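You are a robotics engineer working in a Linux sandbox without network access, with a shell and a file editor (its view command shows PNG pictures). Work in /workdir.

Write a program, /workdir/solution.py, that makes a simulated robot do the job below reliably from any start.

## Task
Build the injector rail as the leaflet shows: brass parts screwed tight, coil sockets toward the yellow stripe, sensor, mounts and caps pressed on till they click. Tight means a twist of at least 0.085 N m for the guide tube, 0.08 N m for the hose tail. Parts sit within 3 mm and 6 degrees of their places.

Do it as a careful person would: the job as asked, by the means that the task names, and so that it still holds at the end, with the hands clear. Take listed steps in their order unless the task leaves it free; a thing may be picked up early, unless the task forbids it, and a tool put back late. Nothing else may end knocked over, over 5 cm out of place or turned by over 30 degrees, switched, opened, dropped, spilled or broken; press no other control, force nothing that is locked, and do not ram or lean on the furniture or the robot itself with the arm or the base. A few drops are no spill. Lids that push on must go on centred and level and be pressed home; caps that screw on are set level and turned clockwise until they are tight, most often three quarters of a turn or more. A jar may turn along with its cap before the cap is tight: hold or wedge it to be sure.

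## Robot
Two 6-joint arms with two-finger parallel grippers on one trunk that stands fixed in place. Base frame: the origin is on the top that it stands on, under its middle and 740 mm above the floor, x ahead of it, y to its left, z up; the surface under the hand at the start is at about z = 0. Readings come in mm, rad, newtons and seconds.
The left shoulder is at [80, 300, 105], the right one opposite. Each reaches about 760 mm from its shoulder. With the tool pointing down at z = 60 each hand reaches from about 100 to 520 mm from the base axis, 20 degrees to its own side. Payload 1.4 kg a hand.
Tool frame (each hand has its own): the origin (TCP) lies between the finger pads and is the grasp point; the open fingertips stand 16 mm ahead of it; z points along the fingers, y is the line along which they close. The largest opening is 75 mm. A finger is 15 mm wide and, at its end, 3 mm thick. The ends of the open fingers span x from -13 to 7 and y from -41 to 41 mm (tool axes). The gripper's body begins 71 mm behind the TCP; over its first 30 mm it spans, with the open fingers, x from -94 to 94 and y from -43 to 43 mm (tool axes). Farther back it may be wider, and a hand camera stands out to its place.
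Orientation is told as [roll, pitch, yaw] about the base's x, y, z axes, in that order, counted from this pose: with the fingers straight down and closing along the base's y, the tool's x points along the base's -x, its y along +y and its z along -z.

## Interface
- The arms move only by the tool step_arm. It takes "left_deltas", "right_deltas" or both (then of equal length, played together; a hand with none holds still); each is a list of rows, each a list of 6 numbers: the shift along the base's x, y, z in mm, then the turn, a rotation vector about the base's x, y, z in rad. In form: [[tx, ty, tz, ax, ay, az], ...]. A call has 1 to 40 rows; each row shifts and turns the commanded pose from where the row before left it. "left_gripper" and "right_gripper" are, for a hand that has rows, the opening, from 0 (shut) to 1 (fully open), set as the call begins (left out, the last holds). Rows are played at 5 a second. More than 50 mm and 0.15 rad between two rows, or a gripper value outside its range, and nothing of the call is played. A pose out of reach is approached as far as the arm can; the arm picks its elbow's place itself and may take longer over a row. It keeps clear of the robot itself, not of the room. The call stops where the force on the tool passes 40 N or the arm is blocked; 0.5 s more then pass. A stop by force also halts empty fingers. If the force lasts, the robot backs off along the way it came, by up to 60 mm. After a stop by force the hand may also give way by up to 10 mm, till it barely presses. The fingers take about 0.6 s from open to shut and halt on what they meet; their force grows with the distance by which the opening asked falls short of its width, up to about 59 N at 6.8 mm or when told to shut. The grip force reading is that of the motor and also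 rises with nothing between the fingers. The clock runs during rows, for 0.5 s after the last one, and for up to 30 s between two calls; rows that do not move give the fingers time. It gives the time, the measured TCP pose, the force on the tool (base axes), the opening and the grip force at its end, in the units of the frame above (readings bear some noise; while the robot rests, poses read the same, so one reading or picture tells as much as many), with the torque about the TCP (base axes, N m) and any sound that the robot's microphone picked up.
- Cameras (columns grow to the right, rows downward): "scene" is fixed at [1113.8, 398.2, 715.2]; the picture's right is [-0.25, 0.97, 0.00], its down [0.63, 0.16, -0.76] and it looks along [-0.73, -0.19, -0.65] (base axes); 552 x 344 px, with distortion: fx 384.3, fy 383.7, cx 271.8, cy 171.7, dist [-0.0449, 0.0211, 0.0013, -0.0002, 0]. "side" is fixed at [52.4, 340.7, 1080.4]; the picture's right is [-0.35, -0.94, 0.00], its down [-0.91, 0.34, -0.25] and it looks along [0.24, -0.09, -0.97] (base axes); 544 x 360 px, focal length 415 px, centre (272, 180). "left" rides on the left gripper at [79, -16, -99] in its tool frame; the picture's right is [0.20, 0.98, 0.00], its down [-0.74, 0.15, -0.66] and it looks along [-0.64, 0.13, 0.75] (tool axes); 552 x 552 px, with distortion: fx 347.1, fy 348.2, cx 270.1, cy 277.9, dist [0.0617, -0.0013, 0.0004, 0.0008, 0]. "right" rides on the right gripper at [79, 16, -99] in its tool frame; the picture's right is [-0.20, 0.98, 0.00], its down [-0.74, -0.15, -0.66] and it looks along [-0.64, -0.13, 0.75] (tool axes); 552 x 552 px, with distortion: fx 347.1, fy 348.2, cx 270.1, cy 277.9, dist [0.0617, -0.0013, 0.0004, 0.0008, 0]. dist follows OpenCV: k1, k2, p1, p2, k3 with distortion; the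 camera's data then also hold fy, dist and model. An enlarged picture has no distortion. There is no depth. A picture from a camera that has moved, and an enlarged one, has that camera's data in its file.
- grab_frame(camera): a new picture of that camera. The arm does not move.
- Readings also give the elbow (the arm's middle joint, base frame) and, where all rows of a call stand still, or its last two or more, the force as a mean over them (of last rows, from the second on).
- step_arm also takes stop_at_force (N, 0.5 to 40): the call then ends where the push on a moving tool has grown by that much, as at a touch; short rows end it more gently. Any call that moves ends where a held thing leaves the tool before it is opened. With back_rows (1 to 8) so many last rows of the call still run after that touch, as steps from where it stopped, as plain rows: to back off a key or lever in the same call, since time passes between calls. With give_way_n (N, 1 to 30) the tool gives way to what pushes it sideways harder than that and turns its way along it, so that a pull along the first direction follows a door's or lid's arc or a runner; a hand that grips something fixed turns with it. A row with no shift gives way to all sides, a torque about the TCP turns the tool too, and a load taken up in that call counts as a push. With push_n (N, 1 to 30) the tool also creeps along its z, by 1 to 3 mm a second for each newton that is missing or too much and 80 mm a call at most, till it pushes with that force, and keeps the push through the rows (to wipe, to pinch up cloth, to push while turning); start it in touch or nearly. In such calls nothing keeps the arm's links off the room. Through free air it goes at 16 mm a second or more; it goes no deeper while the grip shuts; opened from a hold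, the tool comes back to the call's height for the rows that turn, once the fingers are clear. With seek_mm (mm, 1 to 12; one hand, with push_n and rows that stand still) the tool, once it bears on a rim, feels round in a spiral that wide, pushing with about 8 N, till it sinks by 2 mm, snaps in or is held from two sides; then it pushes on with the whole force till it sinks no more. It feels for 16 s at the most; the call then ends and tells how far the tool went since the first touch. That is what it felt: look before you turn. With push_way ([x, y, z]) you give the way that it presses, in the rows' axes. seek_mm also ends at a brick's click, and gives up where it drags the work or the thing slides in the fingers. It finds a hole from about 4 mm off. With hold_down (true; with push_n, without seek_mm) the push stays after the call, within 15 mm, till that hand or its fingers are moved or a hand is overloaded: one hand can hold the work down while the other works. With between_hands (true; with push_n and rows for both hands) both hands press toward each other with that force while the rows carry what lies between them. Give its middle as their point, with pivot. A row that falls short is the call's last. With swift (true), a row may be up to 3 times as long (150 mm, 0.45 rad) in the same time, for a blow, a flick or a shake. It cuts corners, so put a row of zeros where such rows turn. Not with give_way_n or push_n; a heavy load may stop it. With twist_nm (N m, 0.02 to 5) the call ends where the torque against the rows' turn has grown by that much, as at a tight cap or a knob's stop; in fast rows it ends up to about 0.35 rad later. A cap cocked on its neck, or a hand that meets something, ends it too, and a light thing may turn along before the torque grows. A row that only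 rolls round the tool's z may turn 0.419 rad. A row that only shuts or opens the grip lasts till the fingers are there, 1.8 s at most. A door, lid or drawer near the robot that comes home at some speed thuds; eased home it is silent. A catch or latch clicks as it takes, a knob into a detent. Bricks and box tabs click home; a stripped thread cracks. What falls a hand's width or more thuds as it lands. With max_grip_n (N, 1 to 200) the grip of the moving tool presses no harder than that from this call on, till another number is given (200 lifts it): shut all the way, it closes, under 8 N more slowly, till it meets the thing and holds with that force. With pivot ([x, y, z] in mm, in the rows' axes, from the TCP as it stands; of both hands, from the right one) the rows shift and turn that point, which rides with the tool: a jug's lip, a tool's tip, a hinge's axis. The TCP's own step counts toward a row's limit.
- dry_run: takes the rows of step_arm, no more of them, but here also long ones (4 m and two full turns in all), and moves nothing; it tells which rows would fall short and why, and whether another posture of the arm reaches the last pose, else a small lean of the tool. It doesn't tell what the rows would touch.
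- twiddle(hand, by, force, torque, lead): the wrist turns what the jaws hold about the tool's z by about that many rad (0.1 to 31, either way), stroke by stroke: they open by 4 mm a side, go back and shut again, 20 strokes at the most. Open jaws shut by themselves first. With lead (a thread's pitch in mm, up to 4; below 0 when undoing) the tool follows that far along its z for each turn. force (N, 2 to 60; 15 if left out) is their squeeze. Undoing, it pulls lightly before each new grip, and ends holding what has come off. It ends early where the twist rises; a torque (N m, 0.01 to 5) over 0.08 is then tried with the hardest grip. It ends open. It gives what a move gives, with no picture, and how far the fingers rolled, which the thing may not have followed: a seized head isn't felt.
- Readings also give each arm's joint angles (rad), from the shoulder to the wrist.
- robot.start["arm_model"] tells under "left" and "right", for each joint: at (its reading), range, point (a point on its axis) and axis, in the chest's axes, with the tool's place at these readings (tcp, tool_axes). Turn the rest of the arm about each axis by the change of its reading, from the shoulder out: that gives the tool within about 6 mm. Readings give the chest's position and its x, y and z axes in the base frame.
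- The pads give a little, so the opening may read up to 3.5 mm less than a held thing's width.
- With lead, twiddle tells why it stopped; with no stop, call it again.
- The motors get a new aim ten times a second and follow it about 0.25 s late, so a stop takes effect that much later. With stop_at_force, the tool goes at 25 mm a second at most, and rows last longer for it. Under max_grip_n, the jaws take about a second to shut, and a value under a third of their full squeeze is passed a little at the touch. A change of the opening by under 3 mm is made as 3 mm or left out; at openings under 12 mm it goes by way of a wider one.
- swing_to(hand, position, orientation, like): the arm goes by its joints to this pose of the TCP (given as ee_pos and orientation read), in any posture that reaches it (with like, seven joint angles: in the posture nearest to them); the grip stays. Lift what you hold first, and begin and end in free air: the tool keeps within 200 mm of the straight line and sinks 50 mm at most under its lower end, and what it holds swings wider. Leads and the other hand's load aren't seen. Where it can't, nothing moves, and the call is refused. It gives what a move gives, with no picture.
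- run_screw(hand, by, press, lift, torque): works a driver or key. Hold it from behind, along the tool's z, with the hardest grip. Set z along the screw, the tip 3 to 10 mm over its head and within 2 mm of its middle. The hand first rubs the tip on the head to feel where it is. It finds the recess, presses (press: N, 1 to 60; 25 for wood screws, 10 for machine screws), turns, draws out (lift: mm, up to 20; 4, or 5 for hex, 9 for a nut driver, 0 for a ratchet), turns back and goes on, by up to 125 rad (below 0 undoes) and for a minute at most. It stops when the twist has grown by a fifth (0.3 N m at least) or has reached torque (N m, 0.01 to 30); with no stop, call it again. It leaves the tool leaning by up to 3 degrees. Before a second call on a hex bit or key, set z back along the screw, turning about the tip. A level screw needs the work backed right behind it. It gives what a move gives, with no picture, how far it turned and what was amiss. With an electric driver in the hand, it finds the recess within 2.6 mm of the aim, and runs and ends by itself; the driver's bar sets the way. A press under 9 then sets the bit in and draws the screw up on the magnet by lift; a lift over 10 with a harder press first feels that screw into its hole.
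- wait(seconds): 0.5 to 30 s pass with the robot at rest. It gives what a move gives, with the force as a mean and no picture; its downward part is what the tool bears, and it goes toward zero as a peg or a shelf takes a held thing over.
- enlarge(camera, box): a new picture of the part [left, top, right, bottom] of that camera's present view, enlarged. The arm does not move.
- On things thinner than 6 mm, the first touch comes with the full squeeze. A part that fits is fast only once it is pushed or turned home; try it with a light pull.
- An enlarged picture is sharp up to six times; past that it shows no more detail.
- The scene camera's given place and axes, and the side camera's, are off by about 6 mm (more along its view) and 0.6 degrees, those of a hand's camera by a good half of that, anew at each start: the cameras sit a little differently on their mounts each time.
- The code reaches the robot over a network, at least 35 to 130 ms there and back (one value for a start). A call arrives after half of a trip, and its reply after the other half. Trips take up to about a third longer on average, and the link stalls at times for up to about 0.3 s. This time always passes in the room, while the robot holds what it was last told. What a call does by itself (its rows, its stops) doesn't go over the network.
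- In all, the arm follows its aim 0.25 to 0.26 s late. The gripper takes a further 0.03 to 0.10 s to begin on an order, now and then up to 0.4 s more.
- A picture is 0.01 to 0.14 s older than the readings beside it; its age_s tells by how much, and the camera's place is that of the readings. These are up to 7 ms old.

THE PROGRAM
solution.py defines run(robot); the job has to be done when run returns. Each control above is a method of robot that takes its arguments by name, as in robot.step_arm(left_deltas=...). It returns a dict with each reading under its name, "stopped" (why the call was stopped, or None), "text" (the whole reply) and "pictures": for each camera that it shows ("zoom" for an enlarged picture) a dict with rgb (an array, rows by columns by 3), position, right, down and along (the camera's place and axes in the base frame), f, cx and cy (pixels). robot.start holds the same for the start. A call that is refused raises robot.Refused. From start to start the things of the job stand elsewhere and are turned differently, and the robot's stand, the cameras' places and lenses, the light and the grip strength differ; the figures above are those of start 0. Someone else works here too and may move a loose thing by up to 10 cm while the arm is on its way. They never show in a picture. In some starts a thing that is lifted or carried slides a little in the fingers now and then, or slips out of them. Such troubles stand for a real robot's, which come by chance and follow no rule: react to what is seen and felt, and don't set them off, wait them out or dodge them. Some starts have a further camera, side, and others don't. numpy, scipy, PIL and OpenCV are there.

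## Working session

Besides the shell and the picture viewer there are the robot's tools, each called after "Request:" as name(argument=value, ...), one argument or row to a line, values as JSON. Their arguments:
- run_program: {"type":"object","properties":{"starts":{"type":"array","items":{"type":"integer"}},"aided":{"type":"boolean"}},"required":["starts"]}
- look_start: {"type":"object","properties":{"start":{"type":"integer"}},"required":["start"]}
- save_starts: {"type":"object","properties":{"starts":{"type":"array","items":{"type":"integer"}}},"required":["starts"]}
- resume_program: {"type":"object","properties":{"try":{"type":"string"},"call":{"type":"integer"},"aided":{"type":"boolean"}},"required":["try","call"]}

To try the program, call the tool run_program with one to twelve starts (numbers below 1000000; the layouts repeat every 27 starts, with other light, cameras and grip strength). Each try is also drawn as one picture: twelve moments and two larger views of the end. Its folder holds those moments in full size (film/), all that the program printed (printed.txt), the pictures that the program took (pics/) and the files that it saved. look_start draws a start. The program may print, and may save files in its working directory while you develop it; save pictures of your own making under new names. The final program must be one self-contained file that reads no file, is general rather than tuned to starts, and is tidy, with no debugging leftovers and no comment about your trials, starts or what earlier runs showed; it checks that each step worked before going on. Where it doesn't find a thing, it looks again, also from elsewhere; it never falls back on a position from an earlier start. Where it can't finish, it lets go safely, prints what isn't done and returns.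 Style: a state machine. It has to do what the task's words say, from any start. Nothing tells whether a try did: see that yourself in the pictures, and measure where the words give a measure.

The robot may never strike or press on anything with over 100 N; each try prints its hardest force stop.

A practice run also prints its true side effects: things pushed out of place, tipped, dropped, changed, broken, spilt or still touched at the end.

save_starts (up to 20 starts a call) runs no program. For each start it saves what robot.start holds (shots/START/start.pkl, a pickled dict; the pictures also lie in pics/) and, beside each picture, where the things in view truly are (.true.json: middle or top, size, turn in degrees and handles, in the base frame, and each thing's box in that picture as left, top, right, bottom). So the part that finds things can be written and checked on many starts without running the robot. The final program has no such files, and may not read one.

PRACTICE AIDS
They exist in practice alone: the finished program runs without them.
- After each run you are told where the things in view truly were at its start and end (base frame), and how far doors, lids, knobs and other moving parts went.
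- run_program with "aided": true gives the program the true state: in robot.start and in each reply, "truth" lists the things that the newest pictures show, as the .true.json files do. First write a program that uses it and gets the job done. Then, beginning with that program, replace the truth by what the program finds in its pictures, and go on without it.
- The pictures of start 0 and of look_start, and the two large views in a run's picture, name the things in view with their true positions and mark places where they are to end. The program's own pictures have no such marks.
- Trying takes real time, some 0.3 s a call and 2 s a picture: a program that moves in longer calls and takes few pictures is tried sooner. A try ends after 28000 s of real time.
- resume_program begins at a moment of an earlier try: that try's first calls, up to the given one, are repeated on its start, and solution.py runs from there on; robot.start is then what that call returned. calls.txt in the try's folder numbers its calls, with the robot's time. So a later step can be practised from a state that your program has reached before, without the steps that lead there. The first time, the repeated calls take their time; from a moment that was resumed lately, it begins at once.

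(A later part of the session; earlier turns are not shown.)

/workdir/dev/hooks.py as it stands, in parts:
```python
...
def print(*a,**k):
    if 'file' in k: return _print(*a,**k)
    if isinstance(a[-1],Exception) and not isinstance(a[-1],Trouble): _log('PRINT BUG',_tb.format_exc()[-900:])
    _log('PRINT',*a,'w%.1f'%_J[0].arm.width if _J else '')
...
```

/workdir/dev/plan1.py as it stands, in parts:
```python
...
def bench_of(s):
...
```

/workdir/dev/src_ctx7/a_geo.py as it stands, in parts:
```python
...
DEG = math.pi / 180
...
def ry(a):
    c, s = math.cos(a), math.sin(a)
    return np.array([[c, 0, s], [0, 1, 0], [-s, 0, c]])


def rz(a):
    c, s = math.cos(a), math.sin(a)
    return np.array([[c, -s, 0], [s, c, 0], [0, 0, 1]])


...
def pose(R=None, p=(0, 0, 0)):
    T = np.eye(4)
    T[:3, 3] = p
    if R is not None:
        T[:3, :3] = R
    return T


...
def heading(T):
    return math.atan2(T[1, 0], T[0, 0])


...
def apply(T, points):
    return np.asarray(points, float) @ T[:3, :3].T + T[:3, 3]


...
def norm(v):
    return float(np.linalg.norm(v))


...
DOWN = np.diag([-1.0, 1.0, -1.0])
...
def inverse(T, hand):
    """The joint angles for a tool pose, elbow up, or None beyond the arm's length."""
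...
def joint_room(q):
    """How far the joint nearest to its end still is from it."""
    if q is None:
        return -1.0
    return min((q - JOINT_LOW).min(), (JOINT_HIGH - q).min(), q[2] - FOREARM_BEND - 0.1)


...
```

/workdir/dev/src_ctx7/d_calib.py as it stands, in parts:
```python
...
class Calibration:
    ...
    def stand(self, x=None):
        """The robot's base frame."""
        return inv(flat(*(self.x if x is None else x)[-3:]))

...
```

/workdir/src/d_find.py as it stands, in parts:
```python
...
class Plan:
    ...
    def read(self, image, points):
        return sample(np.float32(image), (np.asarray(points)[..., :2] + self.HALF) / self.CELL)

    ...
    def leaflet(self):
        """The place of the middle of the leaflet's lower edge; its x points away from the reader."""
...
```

```bash
cd /workdir && head -5 /tmp/m1.txt | cut -c1-150; cat > /tmp/t10.py <<'EOF'
import sys;sys.argv=sys.argv[:1]
exec(open('/workdir/dev/plan1.py').read().split("if __name__")[0])
for s in range(27):
    B,arms=bench_of(s)
    print(s,[int(norm((apply(np.eye(4),(10,y,0))-a.shoulder)[:2])) for a in arms for y in(-104,104)],end=' ')
B,arms=bench_of(3);print('\n',[a.shoulder for a in arms],B.leaflet[:3,3],heading(B.leaflet)/DEG,heading(B.calibration.stand())/DEG,B.calibration.stand()[:3,3])
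print([(p.kind.name[:3],p.centre[:2].round()) for p in B.parts])
for z in (60,80,110,140):
    print(z,[max(r for r in range(300,700,2) if joint_room(inverse(pose(ry(-t*DEG)@rz(a*DEG)@DOWN,(80+r,300,z)),'left'))>.05) for t,a in ((0,0),(0,60),(0,90),(5,0),(10,0),(20,0))])
EOF
python3 /tmp/t10.py
```

```text
13 #################### robot 1334s calls 638 picks 32 cpu 29s 
   4 plan coil Trouble: no way to take the coil ('upright', array([313.99, 288.21,  13.48]))
   4 plan coil Trouble: no way to take the coil ('upright', array([313.99, 288.21,  13.48]))
   detour right [ 0.   -0.1   1.45  1.45  0.45 -1.57] [0.77 0.58 1.14 1.25 0.   0.  ] 6 -19 22
   detour right [ 0.   -0.1   1.45  1.45  0.45 -1.57] [ 1.16 -0.16  2.18  0.6  -0.61 -1.58] 4 -19 40
0 [361, 263, 417, 602] 1 [326, 373, 626, 820] 2 [257, 293, 623, 810] 3 [574, 403, 541, 394] 4 [275, 354, 676, 869] 5 [272, 349, 682, 873] 6 [355, 316, 526, 707] 7 [364, 289, 450, 634] 8 [343, 278, 487, 668] 9 [271, 357, 668, 866] 10 [270, 325, 614, 812] 11 [288, 286, 554, 745] 12 [299, 350, 637, 829] 13 [291, 366, 696, 884] 14 [260, 290, 578, 774] 15 [314, 342, 613, 802] 16 [333, 284, 530, 707] 17 [341, 234, 412, 598] 18 [305, 287, 575, 753] 19 [320, 356, 634, 822] 20 [282, 333, 644, 834] 21 [334, 274, 515, 691] 22 [313, 365, 443, 649] 23 [339, 360, 605, 794] 24 [251, 315, 659, 848] 25 [360, 282, 478, 654] 26 [365, 288, 474, 650] 
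 [array([282.28, 402.03, 105.1 ]), array([-313.07,  330.61,  105.  ])] [304.  48.   0.] -16.0 -83.1346153079269 [-22.39 426.04   0.  ]
[('hos', array([ 100., -190.])), ('gui', array([-75.,  93.])), ('gui', array([125.,  14.])), ('gui', array([-69., 252.])), ('gui', array([191., 193.])), ('mou', array([-152.,  -72.])), ('mou', array([103., -74.])), ('sen', array([-247., -337.])), ('coi', array([ -46., -506.])), ('coi', array([189.,  32.])), ('coi', array([-429.,  171.])), ('coi', array([ 11., 241.])), ('coi', array([226., 285.])), ('coi', array([ 97., 209.])), ('cap', array([-102.,   19.])), ('cap', array([ 92., 136.])), ('cap', array([ 209., -235.])), ('cap', array([  22., -285.])), ('plu', array([124.,  33.])), ('plu', array([-125.,  107.])), ('plu', array([-89., -74.])), ('plu', array([ -27., -354.])), ('plu', array([ 383., -445.])), ('plu', array([  41., -342.])), ('plu', array([-172., -151.]))]
60 [416, 438, 458, 446, 472, 516]
80 [400, 422, 442, 432, 462, 508]
110 [368, 390, 410, 406, 440, 492]
140 [322, 342, 364, 370, 412, 474]
```

```bash
cd /workdir && wc -l src/*.py dev/hooks.py && cat src/*.py dev/hooks.py > solution.py && python -c "import ast;ast.parse(open('solution.py').read())" && cat dev/hooks.py
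```

```text
   174 src/a_geo.py
    96 src/b_models.py
    81 src/b_parts.py
   233 src/c_vision.py
   184 src/d_calib.py
   267 src/d_find.py
   180 src/e_room.py
   158 src/f_arm.py
   156 src/g_bench.py
   333 src/h_plan.py
   157 src/i_eyes.py
   461 src/j_job.py
   111 dev/hooks.py
  2591 total


# ---- development hooks
import time as _time, traceback as _tb, pickle as _pk, os as _os
np.set_printoptions(precision=1,suppress=True,linewidth=200)
_LOG=open('log.txt','w');_T=[0.0];_J=[];_N=[0]
def _log(*a): print('%6.1f'%_T[0],*a,file=_LOG,flush=True)
_print=print
def print(*a,**k):
    if 'file' in k: return _print(*a,**k)
    if isinstance(a[-1],Exception) and not isinstance(a[-1],Trouble): _log('PRINT BUG',_tb.format_exc()[-900:])
    _log('PRINT',*a,'w%.1f'%_J[0].arm.width if _J else '')
def _shot(view,fit,text,size=276):
    im=np.clip(view.rgb,0,255).astype('u1');k=1
    P=[]
    if fit is not None and hasattr(fit,'outline'):
        U=view.pixels(apply(fit.pose,fit.outline.points));lo,hi=U.min(0),U.max(0);c=(lo+hi)/2;h=max(60,(hi-lo).max()*.75);h=min(h,276);c=np.clip(c,h,552-h)
        k=size/2/h;im=cv2.warpAffine(im,np.float32([[k,0,-(c[0]-h)*k],[0,k,-(c[1]-h)*k]]),(size,size),flags=cv2.INTER_LINEAR)
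        for u,e,st in zip((U-c+h)*k,fit.miss,fit.strength): cv2.circle(im,tuple(np.int32(u+.5)),1,(0,255,0) if abs(e)<max(1,view.f/500) and st>.3 else (255,0,0) if st>.3 else (255,0,255),-1)
    else: im=cv2.resize(im,(size,size),interpolation=cv2.INTER_AREA)
    t='%d %s'%(_T[0],text);cv2.putText(im,t,(3,13),0,.42,(0,0,0),3);cv2.putText(im,t,(3,13),0,.42,(255,255,0),1)
    _os.makedirs('shots',exist_ok=True);cv2.imwrite('shot_%03d_%d_%s.jpg'%(_N[0],_T[0],text.split()[0]),im[...,::-1]);_N[0]+=1
_FITS=[];_fi=Fit.__init__
def _fit(self,view,model,*a,**k):
    _fi(self,view,model,*a,**k);self.view=view;self.model=model;_FITS.append(self);del _FITS[:-40]
Fit.__init__=_fit
def _wrap(cls,name,after):
    f=getattr(cls,name)
    def g(self,*a,**k):
        _FITS.clear();r=f(self,*a,**k);after(self,r,*a,**k);return r
    setattr(cls,name,g)
def _best(): return max(_FITS,key=lambda f:f.support)
def _ang(T): return 'p%s ax%s'%(T[:3,3],T[:3,2]*57.3)
def _lp(self,r,arm,part,*a):
    f=min(_FITS,key=lambda f:abs(f.support-r.score)) if r else _best();_dump('loose',self.bench,[f.view],(KINDS.index(part.kind),part.stance,part.place))
    _shot(f.view,f,'loose %.2f'%f.support);_log('  loose',part.kind.name,part.stance,part.centre,'sup %.2f'%f.support,r and (r.stance+' d%s z%.1f dyaw %.0f'%((r.centre-part.centre),r.place[2,3],wrap(heading(r.place)-heading(part.place))/DEG)))
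_wrap(Eyes,'loose_part',_lp)
def _hp(self,r,arm,kind,held,view=None,*a,**k):
    f=_best();_shot(f.view,f,'held %.2f'%f.support);_log('  held',['%.2f'%x.support for x in _FITS],'w%.1f'%arm.width,'was',_ang(held),'now',None if r is None else _ang(r))
_wrap(Eyes,'held_part',_hp)
def _sp(self,r,arm,slot,*a,**k):
    f=max([f for f in _FITS if f.model is slot.kind.model],key=lambda f:f.support);_shot(f.view,f,'seated %.2f'%f.support)
    D=None if r is None else inv(slot.pose)@r
    _dump('seated',self.bench,list({id(x.view):x.view for x in _FITS}.values()),(self.bench.slots.index(slot),r))
    _log('  seated',slot.kind.name,'NONE' if r is None else _ang(D)+' yaw %.1f'%(heading(D)/DEG),'sup %.2f len %d'%(f.support,f.length),*_truth(arm.robot.job))
_wrap(Eyes,'seated_part',_sp)
def _lk(self,r,*a,**k):
    f=_FITS[-1] if _FITS else None
    _log('  look','no rail' if f is None else '%s sup %.2f len %d sur %.1f'%('ok' if r[1] else 'REJ',f.support,f.length,f.surprise))
_wrap(Eyes,'look',_lk)
_vi=View.__init__
def _view(self,picture,hand,q,width,table):
    _vi(self,picture,hand,q,width,table);self.raw=(picture,hand,q,width,table)
View.__init__=_view
def _dump(tag,bench,views,extra=None):
    V=[({**v.raw[0],'rgb':cv2.imencode('.jpg',v.raw[0]['rgb'],[1,96,cv2.IMWRITE_JPEG_SAMPLING_FACTOR,cv2.IMWRITE_JPEG_SAMPLING_FACTOR_444])[1]},*v.raw[1:]) for v in views]
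    _pk.dump(dict(views=V,x=bench.calibration.x,P=bench.calibration.P,stated=bench.calibration.stated,leaflet=bench.leaflet,slots=[(s.filled,s.seen) for s in bench.slots],parts=[(KINDS.index(p.kind),p.stance,p.place,p.score,p.seen_from) for p in bench.parts],extra=extra,truth=bench.arms[0].robot.last.get('truth')),open('d_%04d_%s.pkl'%(_T[0],tag),'wb'))
def _up(self,r,views):
    _dump('update%d'%len(views),self,views)
    if len(views)>1: _log('  parts',*['%s/%s(%d,%d)%d'%(p.kind.name[:3],p.stance[0],*p.centre[:2],p.score*100) for p in self.parts])
    else: _shot(views[0],None,'inspect')
_wrap(Bench,'update',_up)
def _nm(self,r):
    _log('  plan',self.kind.name,self.part.stance,self.part.centre,'score %.2f'%self.part.score,r and '%s%s cost %.1f tilt %.0f%s open %d -> %s'%(r.arm.hand,' daring'*self.daring,r.cost,r.tilt/DEG,' ODD'*(r.grasp.way is not UP),r.opening,'slot' if r.into else (r.result.stance,r.result.centre)))
_wrap(Planner,'next_move',_nm)
def _am(self,r,move,held): _log('  amend',r and 'cost %.1f tilt %.0f -> %s'%(r.cost,r.tilt/DEG,'slot' if r.into else (r.result.stance,r.result.centre)))
_wrap(Planner,'amend',_am)
def _st(self,r,*a,**k): _log('  settle %.1f'%r)
_wrap(Arm,'settle',_st)
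def _stk(self,r,*a,**k): _log('  stroke %.2f of %.2f'%(r[0],a[1]),r[1],self.arm.pose[:3,3]-self.upright(0,a[2])[:3,3])
_wrap(Job,'stroke',_stk)
_sl=Arm.slide
def _slide(self,T,*a,**k):
    _sl(self,T,*a,**k);d=self.pose[:3,3]-T[:3,3]
    if norm(d)>4: _log('  slide off',d)
Arm.slide=_slide
class _Robot:
    def __init__(self,robot): self._r=robot;self.last={};self.start=robot.start;self.Refused=robot.Refused;self.n=0;self.job=None
    def __getattr__(self,name):
        f=getattr(self._r,name)
        def g(**k):
            r=f(**k);self.n+=1;self.last=r if 'truth' in r else getattr(self,'last',{});_T[0]=r.get('t',_T[0]);j=self.job
            special={a:b for a,b in k.items() if a in('push_n','seek_mm','stop_at_force','twist_nm','by','torque','force','give_way_n')}
            if name!='dry_run' and (special or r.get('stopped') or 'heard' in r['text'] or 'out of reach' in r['text']):
                h=j.arm.hand;extra=[l for l in r['text'].split('\n') if not l.startswith(('t:','left_','right_','chest','left joints allow','right joints allow','truth'))]
                _log('  #%d'%self.n,name,special,'F',np.array(r[h+'_contact_force']),'M',np.array(r[h+'_torque'])*100,'w',r[h+'_gripper_width'],'tcp',np.array(r[h+'_ee_pos']),'|',' '.join(extra)[:200])
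            return r
        return g
def _truth(job,near=None,r=14):
    L=job.arm.robot.last.get('truth') or [];out=[]
    near=job.slot.pose[:3,3] if near is None else near
    for t in L:
        c=apply(job.calibration.stand(),t['centre'])
        if norm((c-near)[:2])<r: out.append('%s z%s yaw%s tilt%s'%(t['name'],t.get('foot_top_z'),t.get('yaw'),t.get('tilt')))
    return out
_run=run
def run(robot):
    robot=_Robot(robot);job=robot.job=Job(robot);_setup(job);_J.append(job)
    for name,f in list(vars(Job).items()):
        if name in _STATES:
            def g(self,f=f,name=name):
                _log(name.upper(),'#%d'%robot.n,self.slot and '%s %d'%(self.slot.kind.name,self.slot.pose[1,3]) if name in('find','check') else '')
                r=f(self)
                if name in('align','insert') and self.held is not None: _log('  foot',self.foot()-self.slot.pose[:3,3],'ax',(self.offset@self.arm.pose@self.held)[:2,2]*57.3)
                return r
            setattr(Job,name,g)
    try: job.run()
    except Exception: _log(_tb.format_exc());_print('CRASH',_tb.format_exc()[-300:])
    _print('t %d'%_T[0],''.join('.#'[s.done] for s in job.bench.slots),'effort %d'%sum(s.effort for s in job.bench.slots),'cpu %d'%_time.process_time())
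_STATES={'start','approach','find','plan','pick','set_down','align','insert','screw','let_go','check','put_back','back_off','comb','press','search','review','finish','turn_coil'}
def _setup(job): pass
```

```bash
cd /workdir && cat src/j_job.py
```

```text
# ------------------------------------------------------------------- the job

MOST_EFFORT = 60
THREAD = 8 * math.pi
TIGHT_TWIST = 0.1
PROOF_TURN = 30 * DEG


class Job:
    """The state machine. Each state is a method that returns the next state."""

    def __init__(self, robot):
        self.robot, self.calibration = robot, Calibration(robot.start)
        self.arms = [Arm(robot, hand, self.calibration) for hand in HANDS]
        self.bench = Bench(self.calibration, self.arms)
        self.eyes = Eyes(self.bench)
        self.slot = self.part = self.planner = self.move = self.held = self.aimed = self.taken_at = self.hover = None
        self.offset, self.reviews = np.eye(4), 0

    def run(self):
        state = self.start
        while state:
            try:
                state = state()
            except Exception as trouble:
                print("Trouble:", trouble)
                state = {self.put_back: self.back_off, self.back_off: self.get_bearings, self.finish: None}.get(
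                    state, self.put_back)

    # Helpers

    def use(self, arm):
        for other in self.arms:
            if other is not arm and not other.parked:
                self.eyes.travel(other, park_posture(other.hand))
                other.parked = True
        self.arm = arm or self.arm
        return arm

    def spend(self, effort):
        """Counts the work on the present slot, so that it can't go on for ever."""
        self.slot.effort += effort
        if self.slot.effort > MOST_EFFORT:
            raise Trouble("too many attempts at the " + self.slot.kind.name)

    def wake(self, arm):
        """Gets an arm ready that has not worked yet, and takes in what it sees."""
        arm.awake, bench, first = True, self.bench, not self.calibration.x.any()
        views = self.eyes.survey(self.use(arm))
        if first and not find_rail(views, self.calibration):
            arm.follow([arm.q, park_posture(arm.hand)])
            arm.parked = True
            return
        if first:
            bench.find_leaflet(views)
        else:
            for view in sorted(views, key=lambda view: -rail_marks_shown(view, self.calibration)):
                sight_rail(view, self.calibration)
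        views += self.eyes.calibrate(arm)
        if first or bench.leaflet is None:
            bench.find_leaflet(views)
        if first or arm.calibrated:
            bench.update([bench.prepare(view) for view in views])

    def inspect(self, point):
        """Looks at a place from near by, with the arm that suits best. Gives whether that could be done."""
        for arm in sorted(self.arms, key=lambda arm: norm(arm.shoulder - point) - 200 * (arm is self.arm)):
            if arm.calibrated and self.eyes.go_to_see(self.use(arm), point, self.slot.viewpoints):
                self.bench.update([self.eyes.look(arm)[0]])
                return True
        return False

    def has_lead(self):
        return any(part.kind is self.slot.kind and part.score > 0.42 and part.setbacks < 2 for part in self.bench.parts)

    def carry(self, T):
        self.eyes.travel(self.arm, self.arm.solve(T, 0), load=load_balls(self.part.kind, self.held))
        self.must_hold()

    def must_hold(self):
        if abs(self.arm.width + 1 - grip_width(self.part.kind, self.move.grasp.held)) > 4:
            raise Trouble("the %s is not held as it should be" % self.part.kind.name)

    def measure_hold(self, view=None):
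        """Looks at how the part sits in the fingers. Gives how far that is from the plan, in mm and degrees."""
        held = self.eyes.held_part(self.arm, self.part.kind, self.held, view)
        self.held = self.held if held is None else held
        return norm((self.held - self.move.held)[:3, 3]), angle(self.held[:3, 2], self.move.held[:3, 2]) / DEG

    def tool_for(self, height=0.0):
        """The tool's pose that brings the held part to some height over its target."""
        spin = 0 if self.part.kind is COIL else heading(inv(self.held) @ self.move.held)
        return inv(self.offset) @ shift(z=height) @ self.move.target @ inv(self.held @ pose(rz(spin)))

    def foot(self):
        return (self.offset @ self.arm.pose @ self.held)[:3, 3]

    def sink(self):
        """Lowers the held part with a light push for as long as it goes down. Gives the height of its foot."""
        height = self.foot()[2]
        for count in range(7):
            self.arm.push(3, rows=7)
            self.must_hold()
            before, height = height, self.foot()[2]
            if height < self.slot.rest or count and before - height < 0.6:
                break
        return height

    def upright(self, yaw, z):
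        return pose(rz(yaw) @ DOWN, (*self.slot.pose[:2, 3], z))

    def postures_over(self, arm, z, width):
        """The yaws at which a tool can stand upright over the slot, as {yaw: posture}, clockwise in order."""
        space = Space(arm, self.bench.blocks(arm, [self.slot]), width)
        postures = {yaw: arm.solve(self.upright(yaw, z), 0.1) for yaw in np.arange(0, 360, 5) * DEG}
        free = [(yaw, q) for yaw, q in postures.items() if q is not None and space.room(q) > 0.5
                and arm.solve(self.upright(yaw, z + 30), 0.02) is not None]
        return dict(sorted(free, key=lambda pair: -pair[1][5]))

    def free_yaws(self, z, width):
        """Chooses the arm to work on the part in the slot. Gives its postures over it."""
        options = {arm: self.postures_over(arm, z, width) for arm in self.arms if arm.calibrated}
        arm = max(options, key=lambda arm: min(len(options[arm]), 12) + 0.5 * (arm is self.arm))
        if not options[arm]:
            raise Trouble("no room over the " + self.slot.kind.name)
        return options[self.use(arm)]

    def come_down(self, yaw, z, width):
        arm, T = self.arm, self.upright(yaw, z)
        self.eyes.travel(arm, arm.solve(shift(z=30) @ T, 0), width)
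        arm.settle(shift(z=30) @ T, 2.0, tries=2)
        arm.slide(T, 8)
        arm.settle(T, 1.0, tries=3)

    def arc(self, first, last, z):
        yaws = np.linspace(first, last, math.ceil(abs(last - first) / 0.135) + 2)[1:]
        return [self.arm.aim_at(self.upright(yaw, z)) for yaw in yaws]

    def stroke(self, first, sweep, z, width, pushing=False, **options):
        """Grips the part in the slot, turns it clockwise, lets go and turns back. Gives the turn and any stop."""
        arm = self.arm
        arm.settle(self.upright(first, z), 1.0, tries=3)
        arm.grip(0)
        if arm.width < 2 * self.slot.kind.radius - 5:
            raise Trouble("the fingers missed the " + self.slot.kind.name)
        aims = self.arc(first, first - sweep, z)
        stopped = arm.push(2, aims, **options) if pushing else arm.play(aims, **options)
        turned = sweep / 2 + wrap(first - sweep / 2 - heading(arm.pose[:3, :3] @ DOWN))
        arm.grip(width)
        arm.play(self.arc(first - turned, first, z))
        return turned, stopped

    # States

    def start(self):
        for arm in self.arms:
            arm.follow([arm.q, np.array([arm.q[0], -0.1, 1.45, 1.45, 0, 0])], 0)
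        self.arms[1].follow([self.arms[1].q, park_posture("right")])
        self.arms[1].parked = True
        return self.get_bearings

    def get_bearings(self):
        if any(arm.calibrated for arm in self.arms):
            return self.choose_slot
        asleep = [arm for arm in self.arms if not arm.awake]
        if not asleep:
            print("The rail was not found.")
            return self.finish
        self.wake(asleep[0])
        return self.get_bearings

    def choose_slot(self):
        for self.slot in self.bench.slots:
            slot = self.slot
            if not slot.done and slot.effort <= MOST_EFFORT and (slot.needs is None or slot.needs.done):
                return self.check if slot.filled else self.find
        return self.review if self.reviews < 1 else self.finish

    def find(self):
        parts = [part for part in self.bench.parts if part.kind is self.slot.kind and part.setbacks < 4]
        if not parts:
            return self.search
        self.spend(0.3)
        part = max(parts, key=lambda part: 3 * min(part.score, 0.5) - part.setbacks - norm(part.centre) / 2000)
        part.setbacks += 1
        if not self.inspect(part.centre):
            part.setbacks += 2
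            return self.find
        part = next((other for other in self.bench.parts if other.kind is part.kind and overlap(other, part)), part)
        self.part = self.eyes.loose_part(self.arm, part)
        if self.part is None:
            self.bench.dismissed.append(part)
            return self.find
        return self.find if part.kind is COIL and self.part.clarity < CLEAR and part.setbacks < 2 else self.plan

    def search(self):
        self.spend(5)
        bench, kind = self.bench, self.slot.kind
        bench.parts = [part for part in bench.parts if part.kind.paint != kind.paint]
        bench.fallen.add(kind)
        self.slot.searches += 1
        if self.slot.searches % 2 == 0:
            return self.comb
        if self.slot.searches > 1:
            bench.dismissed = bench.dismissed[1::2]
        for arm in sorted(self.arms, key=lambda arm: arm is not self.arm):
            if not arm.awake:
                self.wake(arm)
            elif arm.calibrated:
                bench.update([bench.prepare(view) for view in self.eyes.survey(self.use(arm))])
            if self.has_lead():
                return self.find
        for x, y in RINGS if kind.radius < 11 else ():
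            bench.enter(Part(kind, next(iter(kind.stances)), shift(x, y, 4), 0.42))
        return self.find

    def comb(self):
        spots = self.slot.unseen or self.bench.lookouts()
        while spots and not self.has_lead():
            spots.sort(key=lambda spot: -norm(spot - self.arm.pose[:3, 3]))
            self.inspect(spots.pop())
        self.slot.unseen = spots
        return self.find

    def plan(self):
        self.spend(0.5)
        ready = [arm for arm in self.arms if arm.calibrated]
        groups = [ready] + [self.arms] * any(not arm.awake for arm in self.arms)
        for daring, group in itertools.product((False, True), groups):
            self.planner = Planner(self.bench, group, self.part, self.slot, daring)
            self.move = self.planner.next_move()
            if self.move:
                return self.approach
        self.part.setbacks += 1
        raise Trouble("no way to take the " + self.part.kind.name)

    def approach(self):
        arm, grasp, part = self.move.arm, self.move.grasp, self.part
        if not arm.awake:
            self.wake(arm)
            part.setbacks = 0
            return self.find
        self.aimed, out = part.place @ grasp.tool, shift(*PICK_HOVER * part.place[:3, :3] @ grasp.way)
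        for T, there in ((self.aimed, self.aimed), (self.aimed, out @ self.aimed), (self.move.goal, self.move.goal)):
            if guard_room(arm.solve(there, 0), arm.hand) < 60 and not arm.is_allowed(arm.solve(there, 0)):
                self.bench.barred_poses.append(T)
                return self.plan
        self.eyes.travel(self.use(arm), arm.solve(out @ self.aimed, 0), self.move.opening)
        self.part = self.eyes.loose_part(arm, part)
        if self.part is None:
            self.bench.failed_poses.append(self.aimed)
            return self.find if self.inspect(part.centre) else self.search
        place = self.part.place if directed(part.kind, part.stance) else pose(part.place[:3, :3], self.part.place[:3, 3])
        if (self.part.stance != part.stance or abs(heading(inv(part.place) @ place)) > 20 * DEG
                or not self.planner.still_suits(self.move, place)):
            return self.plan
        self.aimed = self.taken_at = place @ grasp.tool
        self.hover = out @ self.taken_at
        return self.pick

    def pick(self):
        arm, T = self.arm, self.taken_at
        near = T @ small(0.75 * gap(T, self.hover))
        arm.slide(near)
        arm.settle(near, 2.0, tries=2)
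        arm.slide(T, 8)
        if arm.settle(T, 1.0, tries=3) > 3 and arm.settle(T, 1.5, tries=4) > 6:
            raise Trouble("the hand didn't get to the " + self.part.kind.name)
        self.held, self.offset = centred(self.part.kind, inv(arm.pose) @ self.part.pose), np.eye(4)
        arm.grip(0)
        self.bench.forget(self.part)
        self.must_hold()
        arm.slide(self.hover, 10)
        self.must_hold()
        self.measure_hold()
        return self.aim

    def aim(self):
        move = self.planner.amend(self.move, self.held)
        if move is None:
            raise Trouble("the %s sits badly in the fingers" % self.part.kind.name)
        self.move, self.aimed = move, move.goal
        return self.align if move.into else self.set_down

    def set_down(self):
        arm, move, self.offset = self.arm, self.move, np.eye(4)
        self.carry(self.tool_for(PICK_HOVER))
        mm, degrees = self.measure_hold()
        if mm > 2.5 or degrees > 3:
            self.spend(1)
            return self.aim
        arm.slide(self.tool_for(6), 10)
        arm.slide(self.tool_for(), 3)
        arm.settle(self.tool_for(), 1.0, tries=2)
        arm.grip(release_width(self.part.kind, move))
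        self.bench.enter(move.result)
        self.part, self.held, self.aimed = move.result, None, None
        arm.rise(PICK_HOVER)
        return self.plan if move.grasp.way is UP else self.find

    def align(self):
        arm, slot, kind = self.arm, self.slot, self.slot.kind
        entry = slot.entry - slot.pose[2, 3]
        self.carry(self.tool_for(entry + 2 * SEAT_HOVER + 4))
        arm.slide(self.tool_for(entry + SEAT_HOVER), 6)
        for _ in range(4):
            self.must_hold()
            view, rail = self.eyes.look(arm, [(kind.model, arm.pose @ self.held)])
            self.offset = self.offset if rail is None else inv(rail.pose) @ inv(view.camera)
            mm, degrees = self.measure_hold(None if kind is COIL else view)
            if mm > 5 or degrees > 6:
                self.spend(1)
                arm.rise(15)
                return self.aim
            miss = norm(self.foot()[:2] - slot.pose[:2, 3])
            arm.slide(self.tool_for(entry + SEAT_HOVER - 3), 4)
            arm.settle(self.tool_for(entry + SEAT_HOVER - 3), 0.5, self.held[:3, 3], 5)
            if miss < 2.5:
                break
        self.must_hold()
        return self.insert

    def insert(self):
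        arm, slot = self.arm, self.slot
        arm.snapped = False
        if self.sink() > slot.rest + 1.3:
            arm.push(6, rows=3, seek_mm=4)
            if self.sink() > slot.rest + 1.3 + slot.misses + 2 * (slot.fastening == "screw") and not arm.snapped:
                arm.rise(slot.entry + SEAT_HOVER - self.foot()[2])
                slot.misses += 1
                self.spend(4)
                return self.align
        slot.filled, slot.fast, slot.seen = True, arm.snapped, shift(z=slot.rest - slot.pose[2, 3]) @ slot.pose
        return self.let_go

    def let_go(self):
        arm = self.arm
        arm.slide(arm.pose, 5)
        arm.grip(grip_width(self.slot.kind, self.held) + LET_GO)
        self.held = self.aimed = None
        arm.rise(45)
        return self.check

    def check(self):
        slot = self.slot
        self.spend(1)
        seen = self.eyes.seated_part(self.arm, slot) if norm(self.arm.pose[:3, 3] - slot.pose[:3, 3]) < 120 else None
        for _ in range(2):
            if seen is None and self.inspect(slot.pose[:3, 3] + 10 * UP):
                seen = self.eyes.seated_part(self.arm, slot)
        if seen is None:
            slot.filled = False
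            self.bench.fallen.add(slot.kind)
            raise Trouble("the %s is not in its place" % slot.kind.name)
        slot.seen, d = seen, gap(slot.pose, seen)
        if slot.fastening == "screw" and not (slot.fast and d[2] < 2):
            return self.screw
        if slot.fastening == "press" and not (slot.fast and d[2] < 3):
            return self.press
        if slot.kind is COIL and abs(d[5]) > 2.5 * DEG:
            return self.turn_coil
        slot.done = True
        return self.choose_slot

    def screw(self):
        slot, kind = self.slot, self.slot.kind
        self.spend(5)
        width, z = 2 * kind.radius + 11, slot.pose[2, 3] + kind.grips[-1] + PAD + 3
        yaws = list(self.free_yaws(z, width))
        runs = [list(run) for _, run in itertools.groupby(enumerate(yaws), lambda p: round(p[1] / 5 / DEG + p[0]) % 72)]
        run = max(runs, key=len)
        first, sweep, left = run[0][1], (len(run) - 1) * 5 * DEG, THREAD + 0.3
        self.come_down(first, z, width)
        for count in range(math.ceil(THREAD / max(sweep, 1.0)) + 6):
            turned, stopped = self.stroke(first, min(sweep, left), z, width, count == 0, twist_nm=TIGHT_TWIST)
            left -= turned
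            if stopped or left < 0.2:
                before = self.eyes.seated_part(self.arm, slot)
                self.stroke(first, PROOF_TURN, z, width)
                after = self.eyes.seated_part(self.arm, slot)
                slot.fast = (before is not None and after is not None
                             and abs(wrap(6 * (heading(after) - heading(before)))) < 6 * 12 * DEG)
                if slot.fast:
                    break
                left = max(left - PROOF_TURN, 1.6)
        self.arm.rise(40)
        return self.check

    def press(self):
        arm, slot = self.arm, self.slot
        self.spend(5)
        z = slot.seen[2, 3] + slot.kind.length + 16 + 4
        postures = self.free_yaws(z, 0)
        self.come_down(min(postures, key=lambda yaw: abs(postures[yaw][5]) + abs(postures[yaw][5] - arm.q[5])), z, 0)
        arm.snapped = False
        for force in (5, 11, 17, 23, 29):
            if arm.push(force, rows=4) or arm.snapped:
                break
        slot.fast = arm.snapped or force == 29
        arm.rise(35)
        return self.check

    def turn_coil(self):
        slot = self.slot
        self.spend(3)
        width, z = 2 * COIL.radius + LET_GO, slot.seen[2, 3] + COIL.grips[-1] + PAD
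        postures, error = self.free_yaws(z, width), wrap(heading(slot.seen) - heading(slot.pose))
        yaw = min(postures, key=lambda yaw: abs(math.sin(yaw - error)) + 0.01 * abs(postures[yaw][5]))
        self.come_down(yaw, z, width)
        self.arm.grip(0)
        error += wrap(yaw - heading(self.arm.pose[:3, :3] @ DOWN))
        self.arm.play(self.arc(yaw, yaw - error, z))
        self.arm.grip(width)
        self.arm.rise(45)
        return self.check

    def put_back(self):
        arm = self.arm
        if self.slot is not None:
            self.slot.effort += 2
        if self.aimed is not None:
            self.bench.failed_poses.append(self.aimed)
        if self.held is not None:
            self.bench.fallen.add(self.part.kind)
            if arm.width > 4:
                if norm((arm.pose - self.taken_at)[:3, 3]) > PICK_HOVER + 15:
                    arm.rise(20)
                    self.eyes.travel(arm, arm.solve(self.hover, 0), load=load_balls(self.part.kind, self.held))
                arm.slide(self.taken_at, 6)
        return self.back_off

    def back_off(self):
        arm = self.arm
        if self.held is not None:
            self.bench.enter(self.part)
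        self.held = self.aimed = None
        if arm.reading[arm.hand + "_gripper_force"] > 5 and arm.width > 4:
            arm.grip(min(arm.width + 12, FULL_WIDTH))
        if self.hover is not None and norm((arm.pose - self.taken_at)[:3, 3]) < PICK_HOVER - 10:
            arm.slide(self.hover, 10)
        elif arm.pose[2, 3] < 130:
            arm.rise(35)
        return self.get_bearings

    def review(self):
        self.reviews += 1
        for slot in self.bench.slots:
            if slot.done and slot.kind is COIL:
                slot.done, slot.effort = False, MOST_EFFORT / 2
        return self.choose_slot

    def finish(self):
        for slot in self.bench.slots:
            if not slot.done:
                print("Not done: the %s at %+d mm along the rail" % (slot.kind.name, slot.pose[1, 3]))
        self.use(None)


def run(robot):
    Job(robot).run()
```

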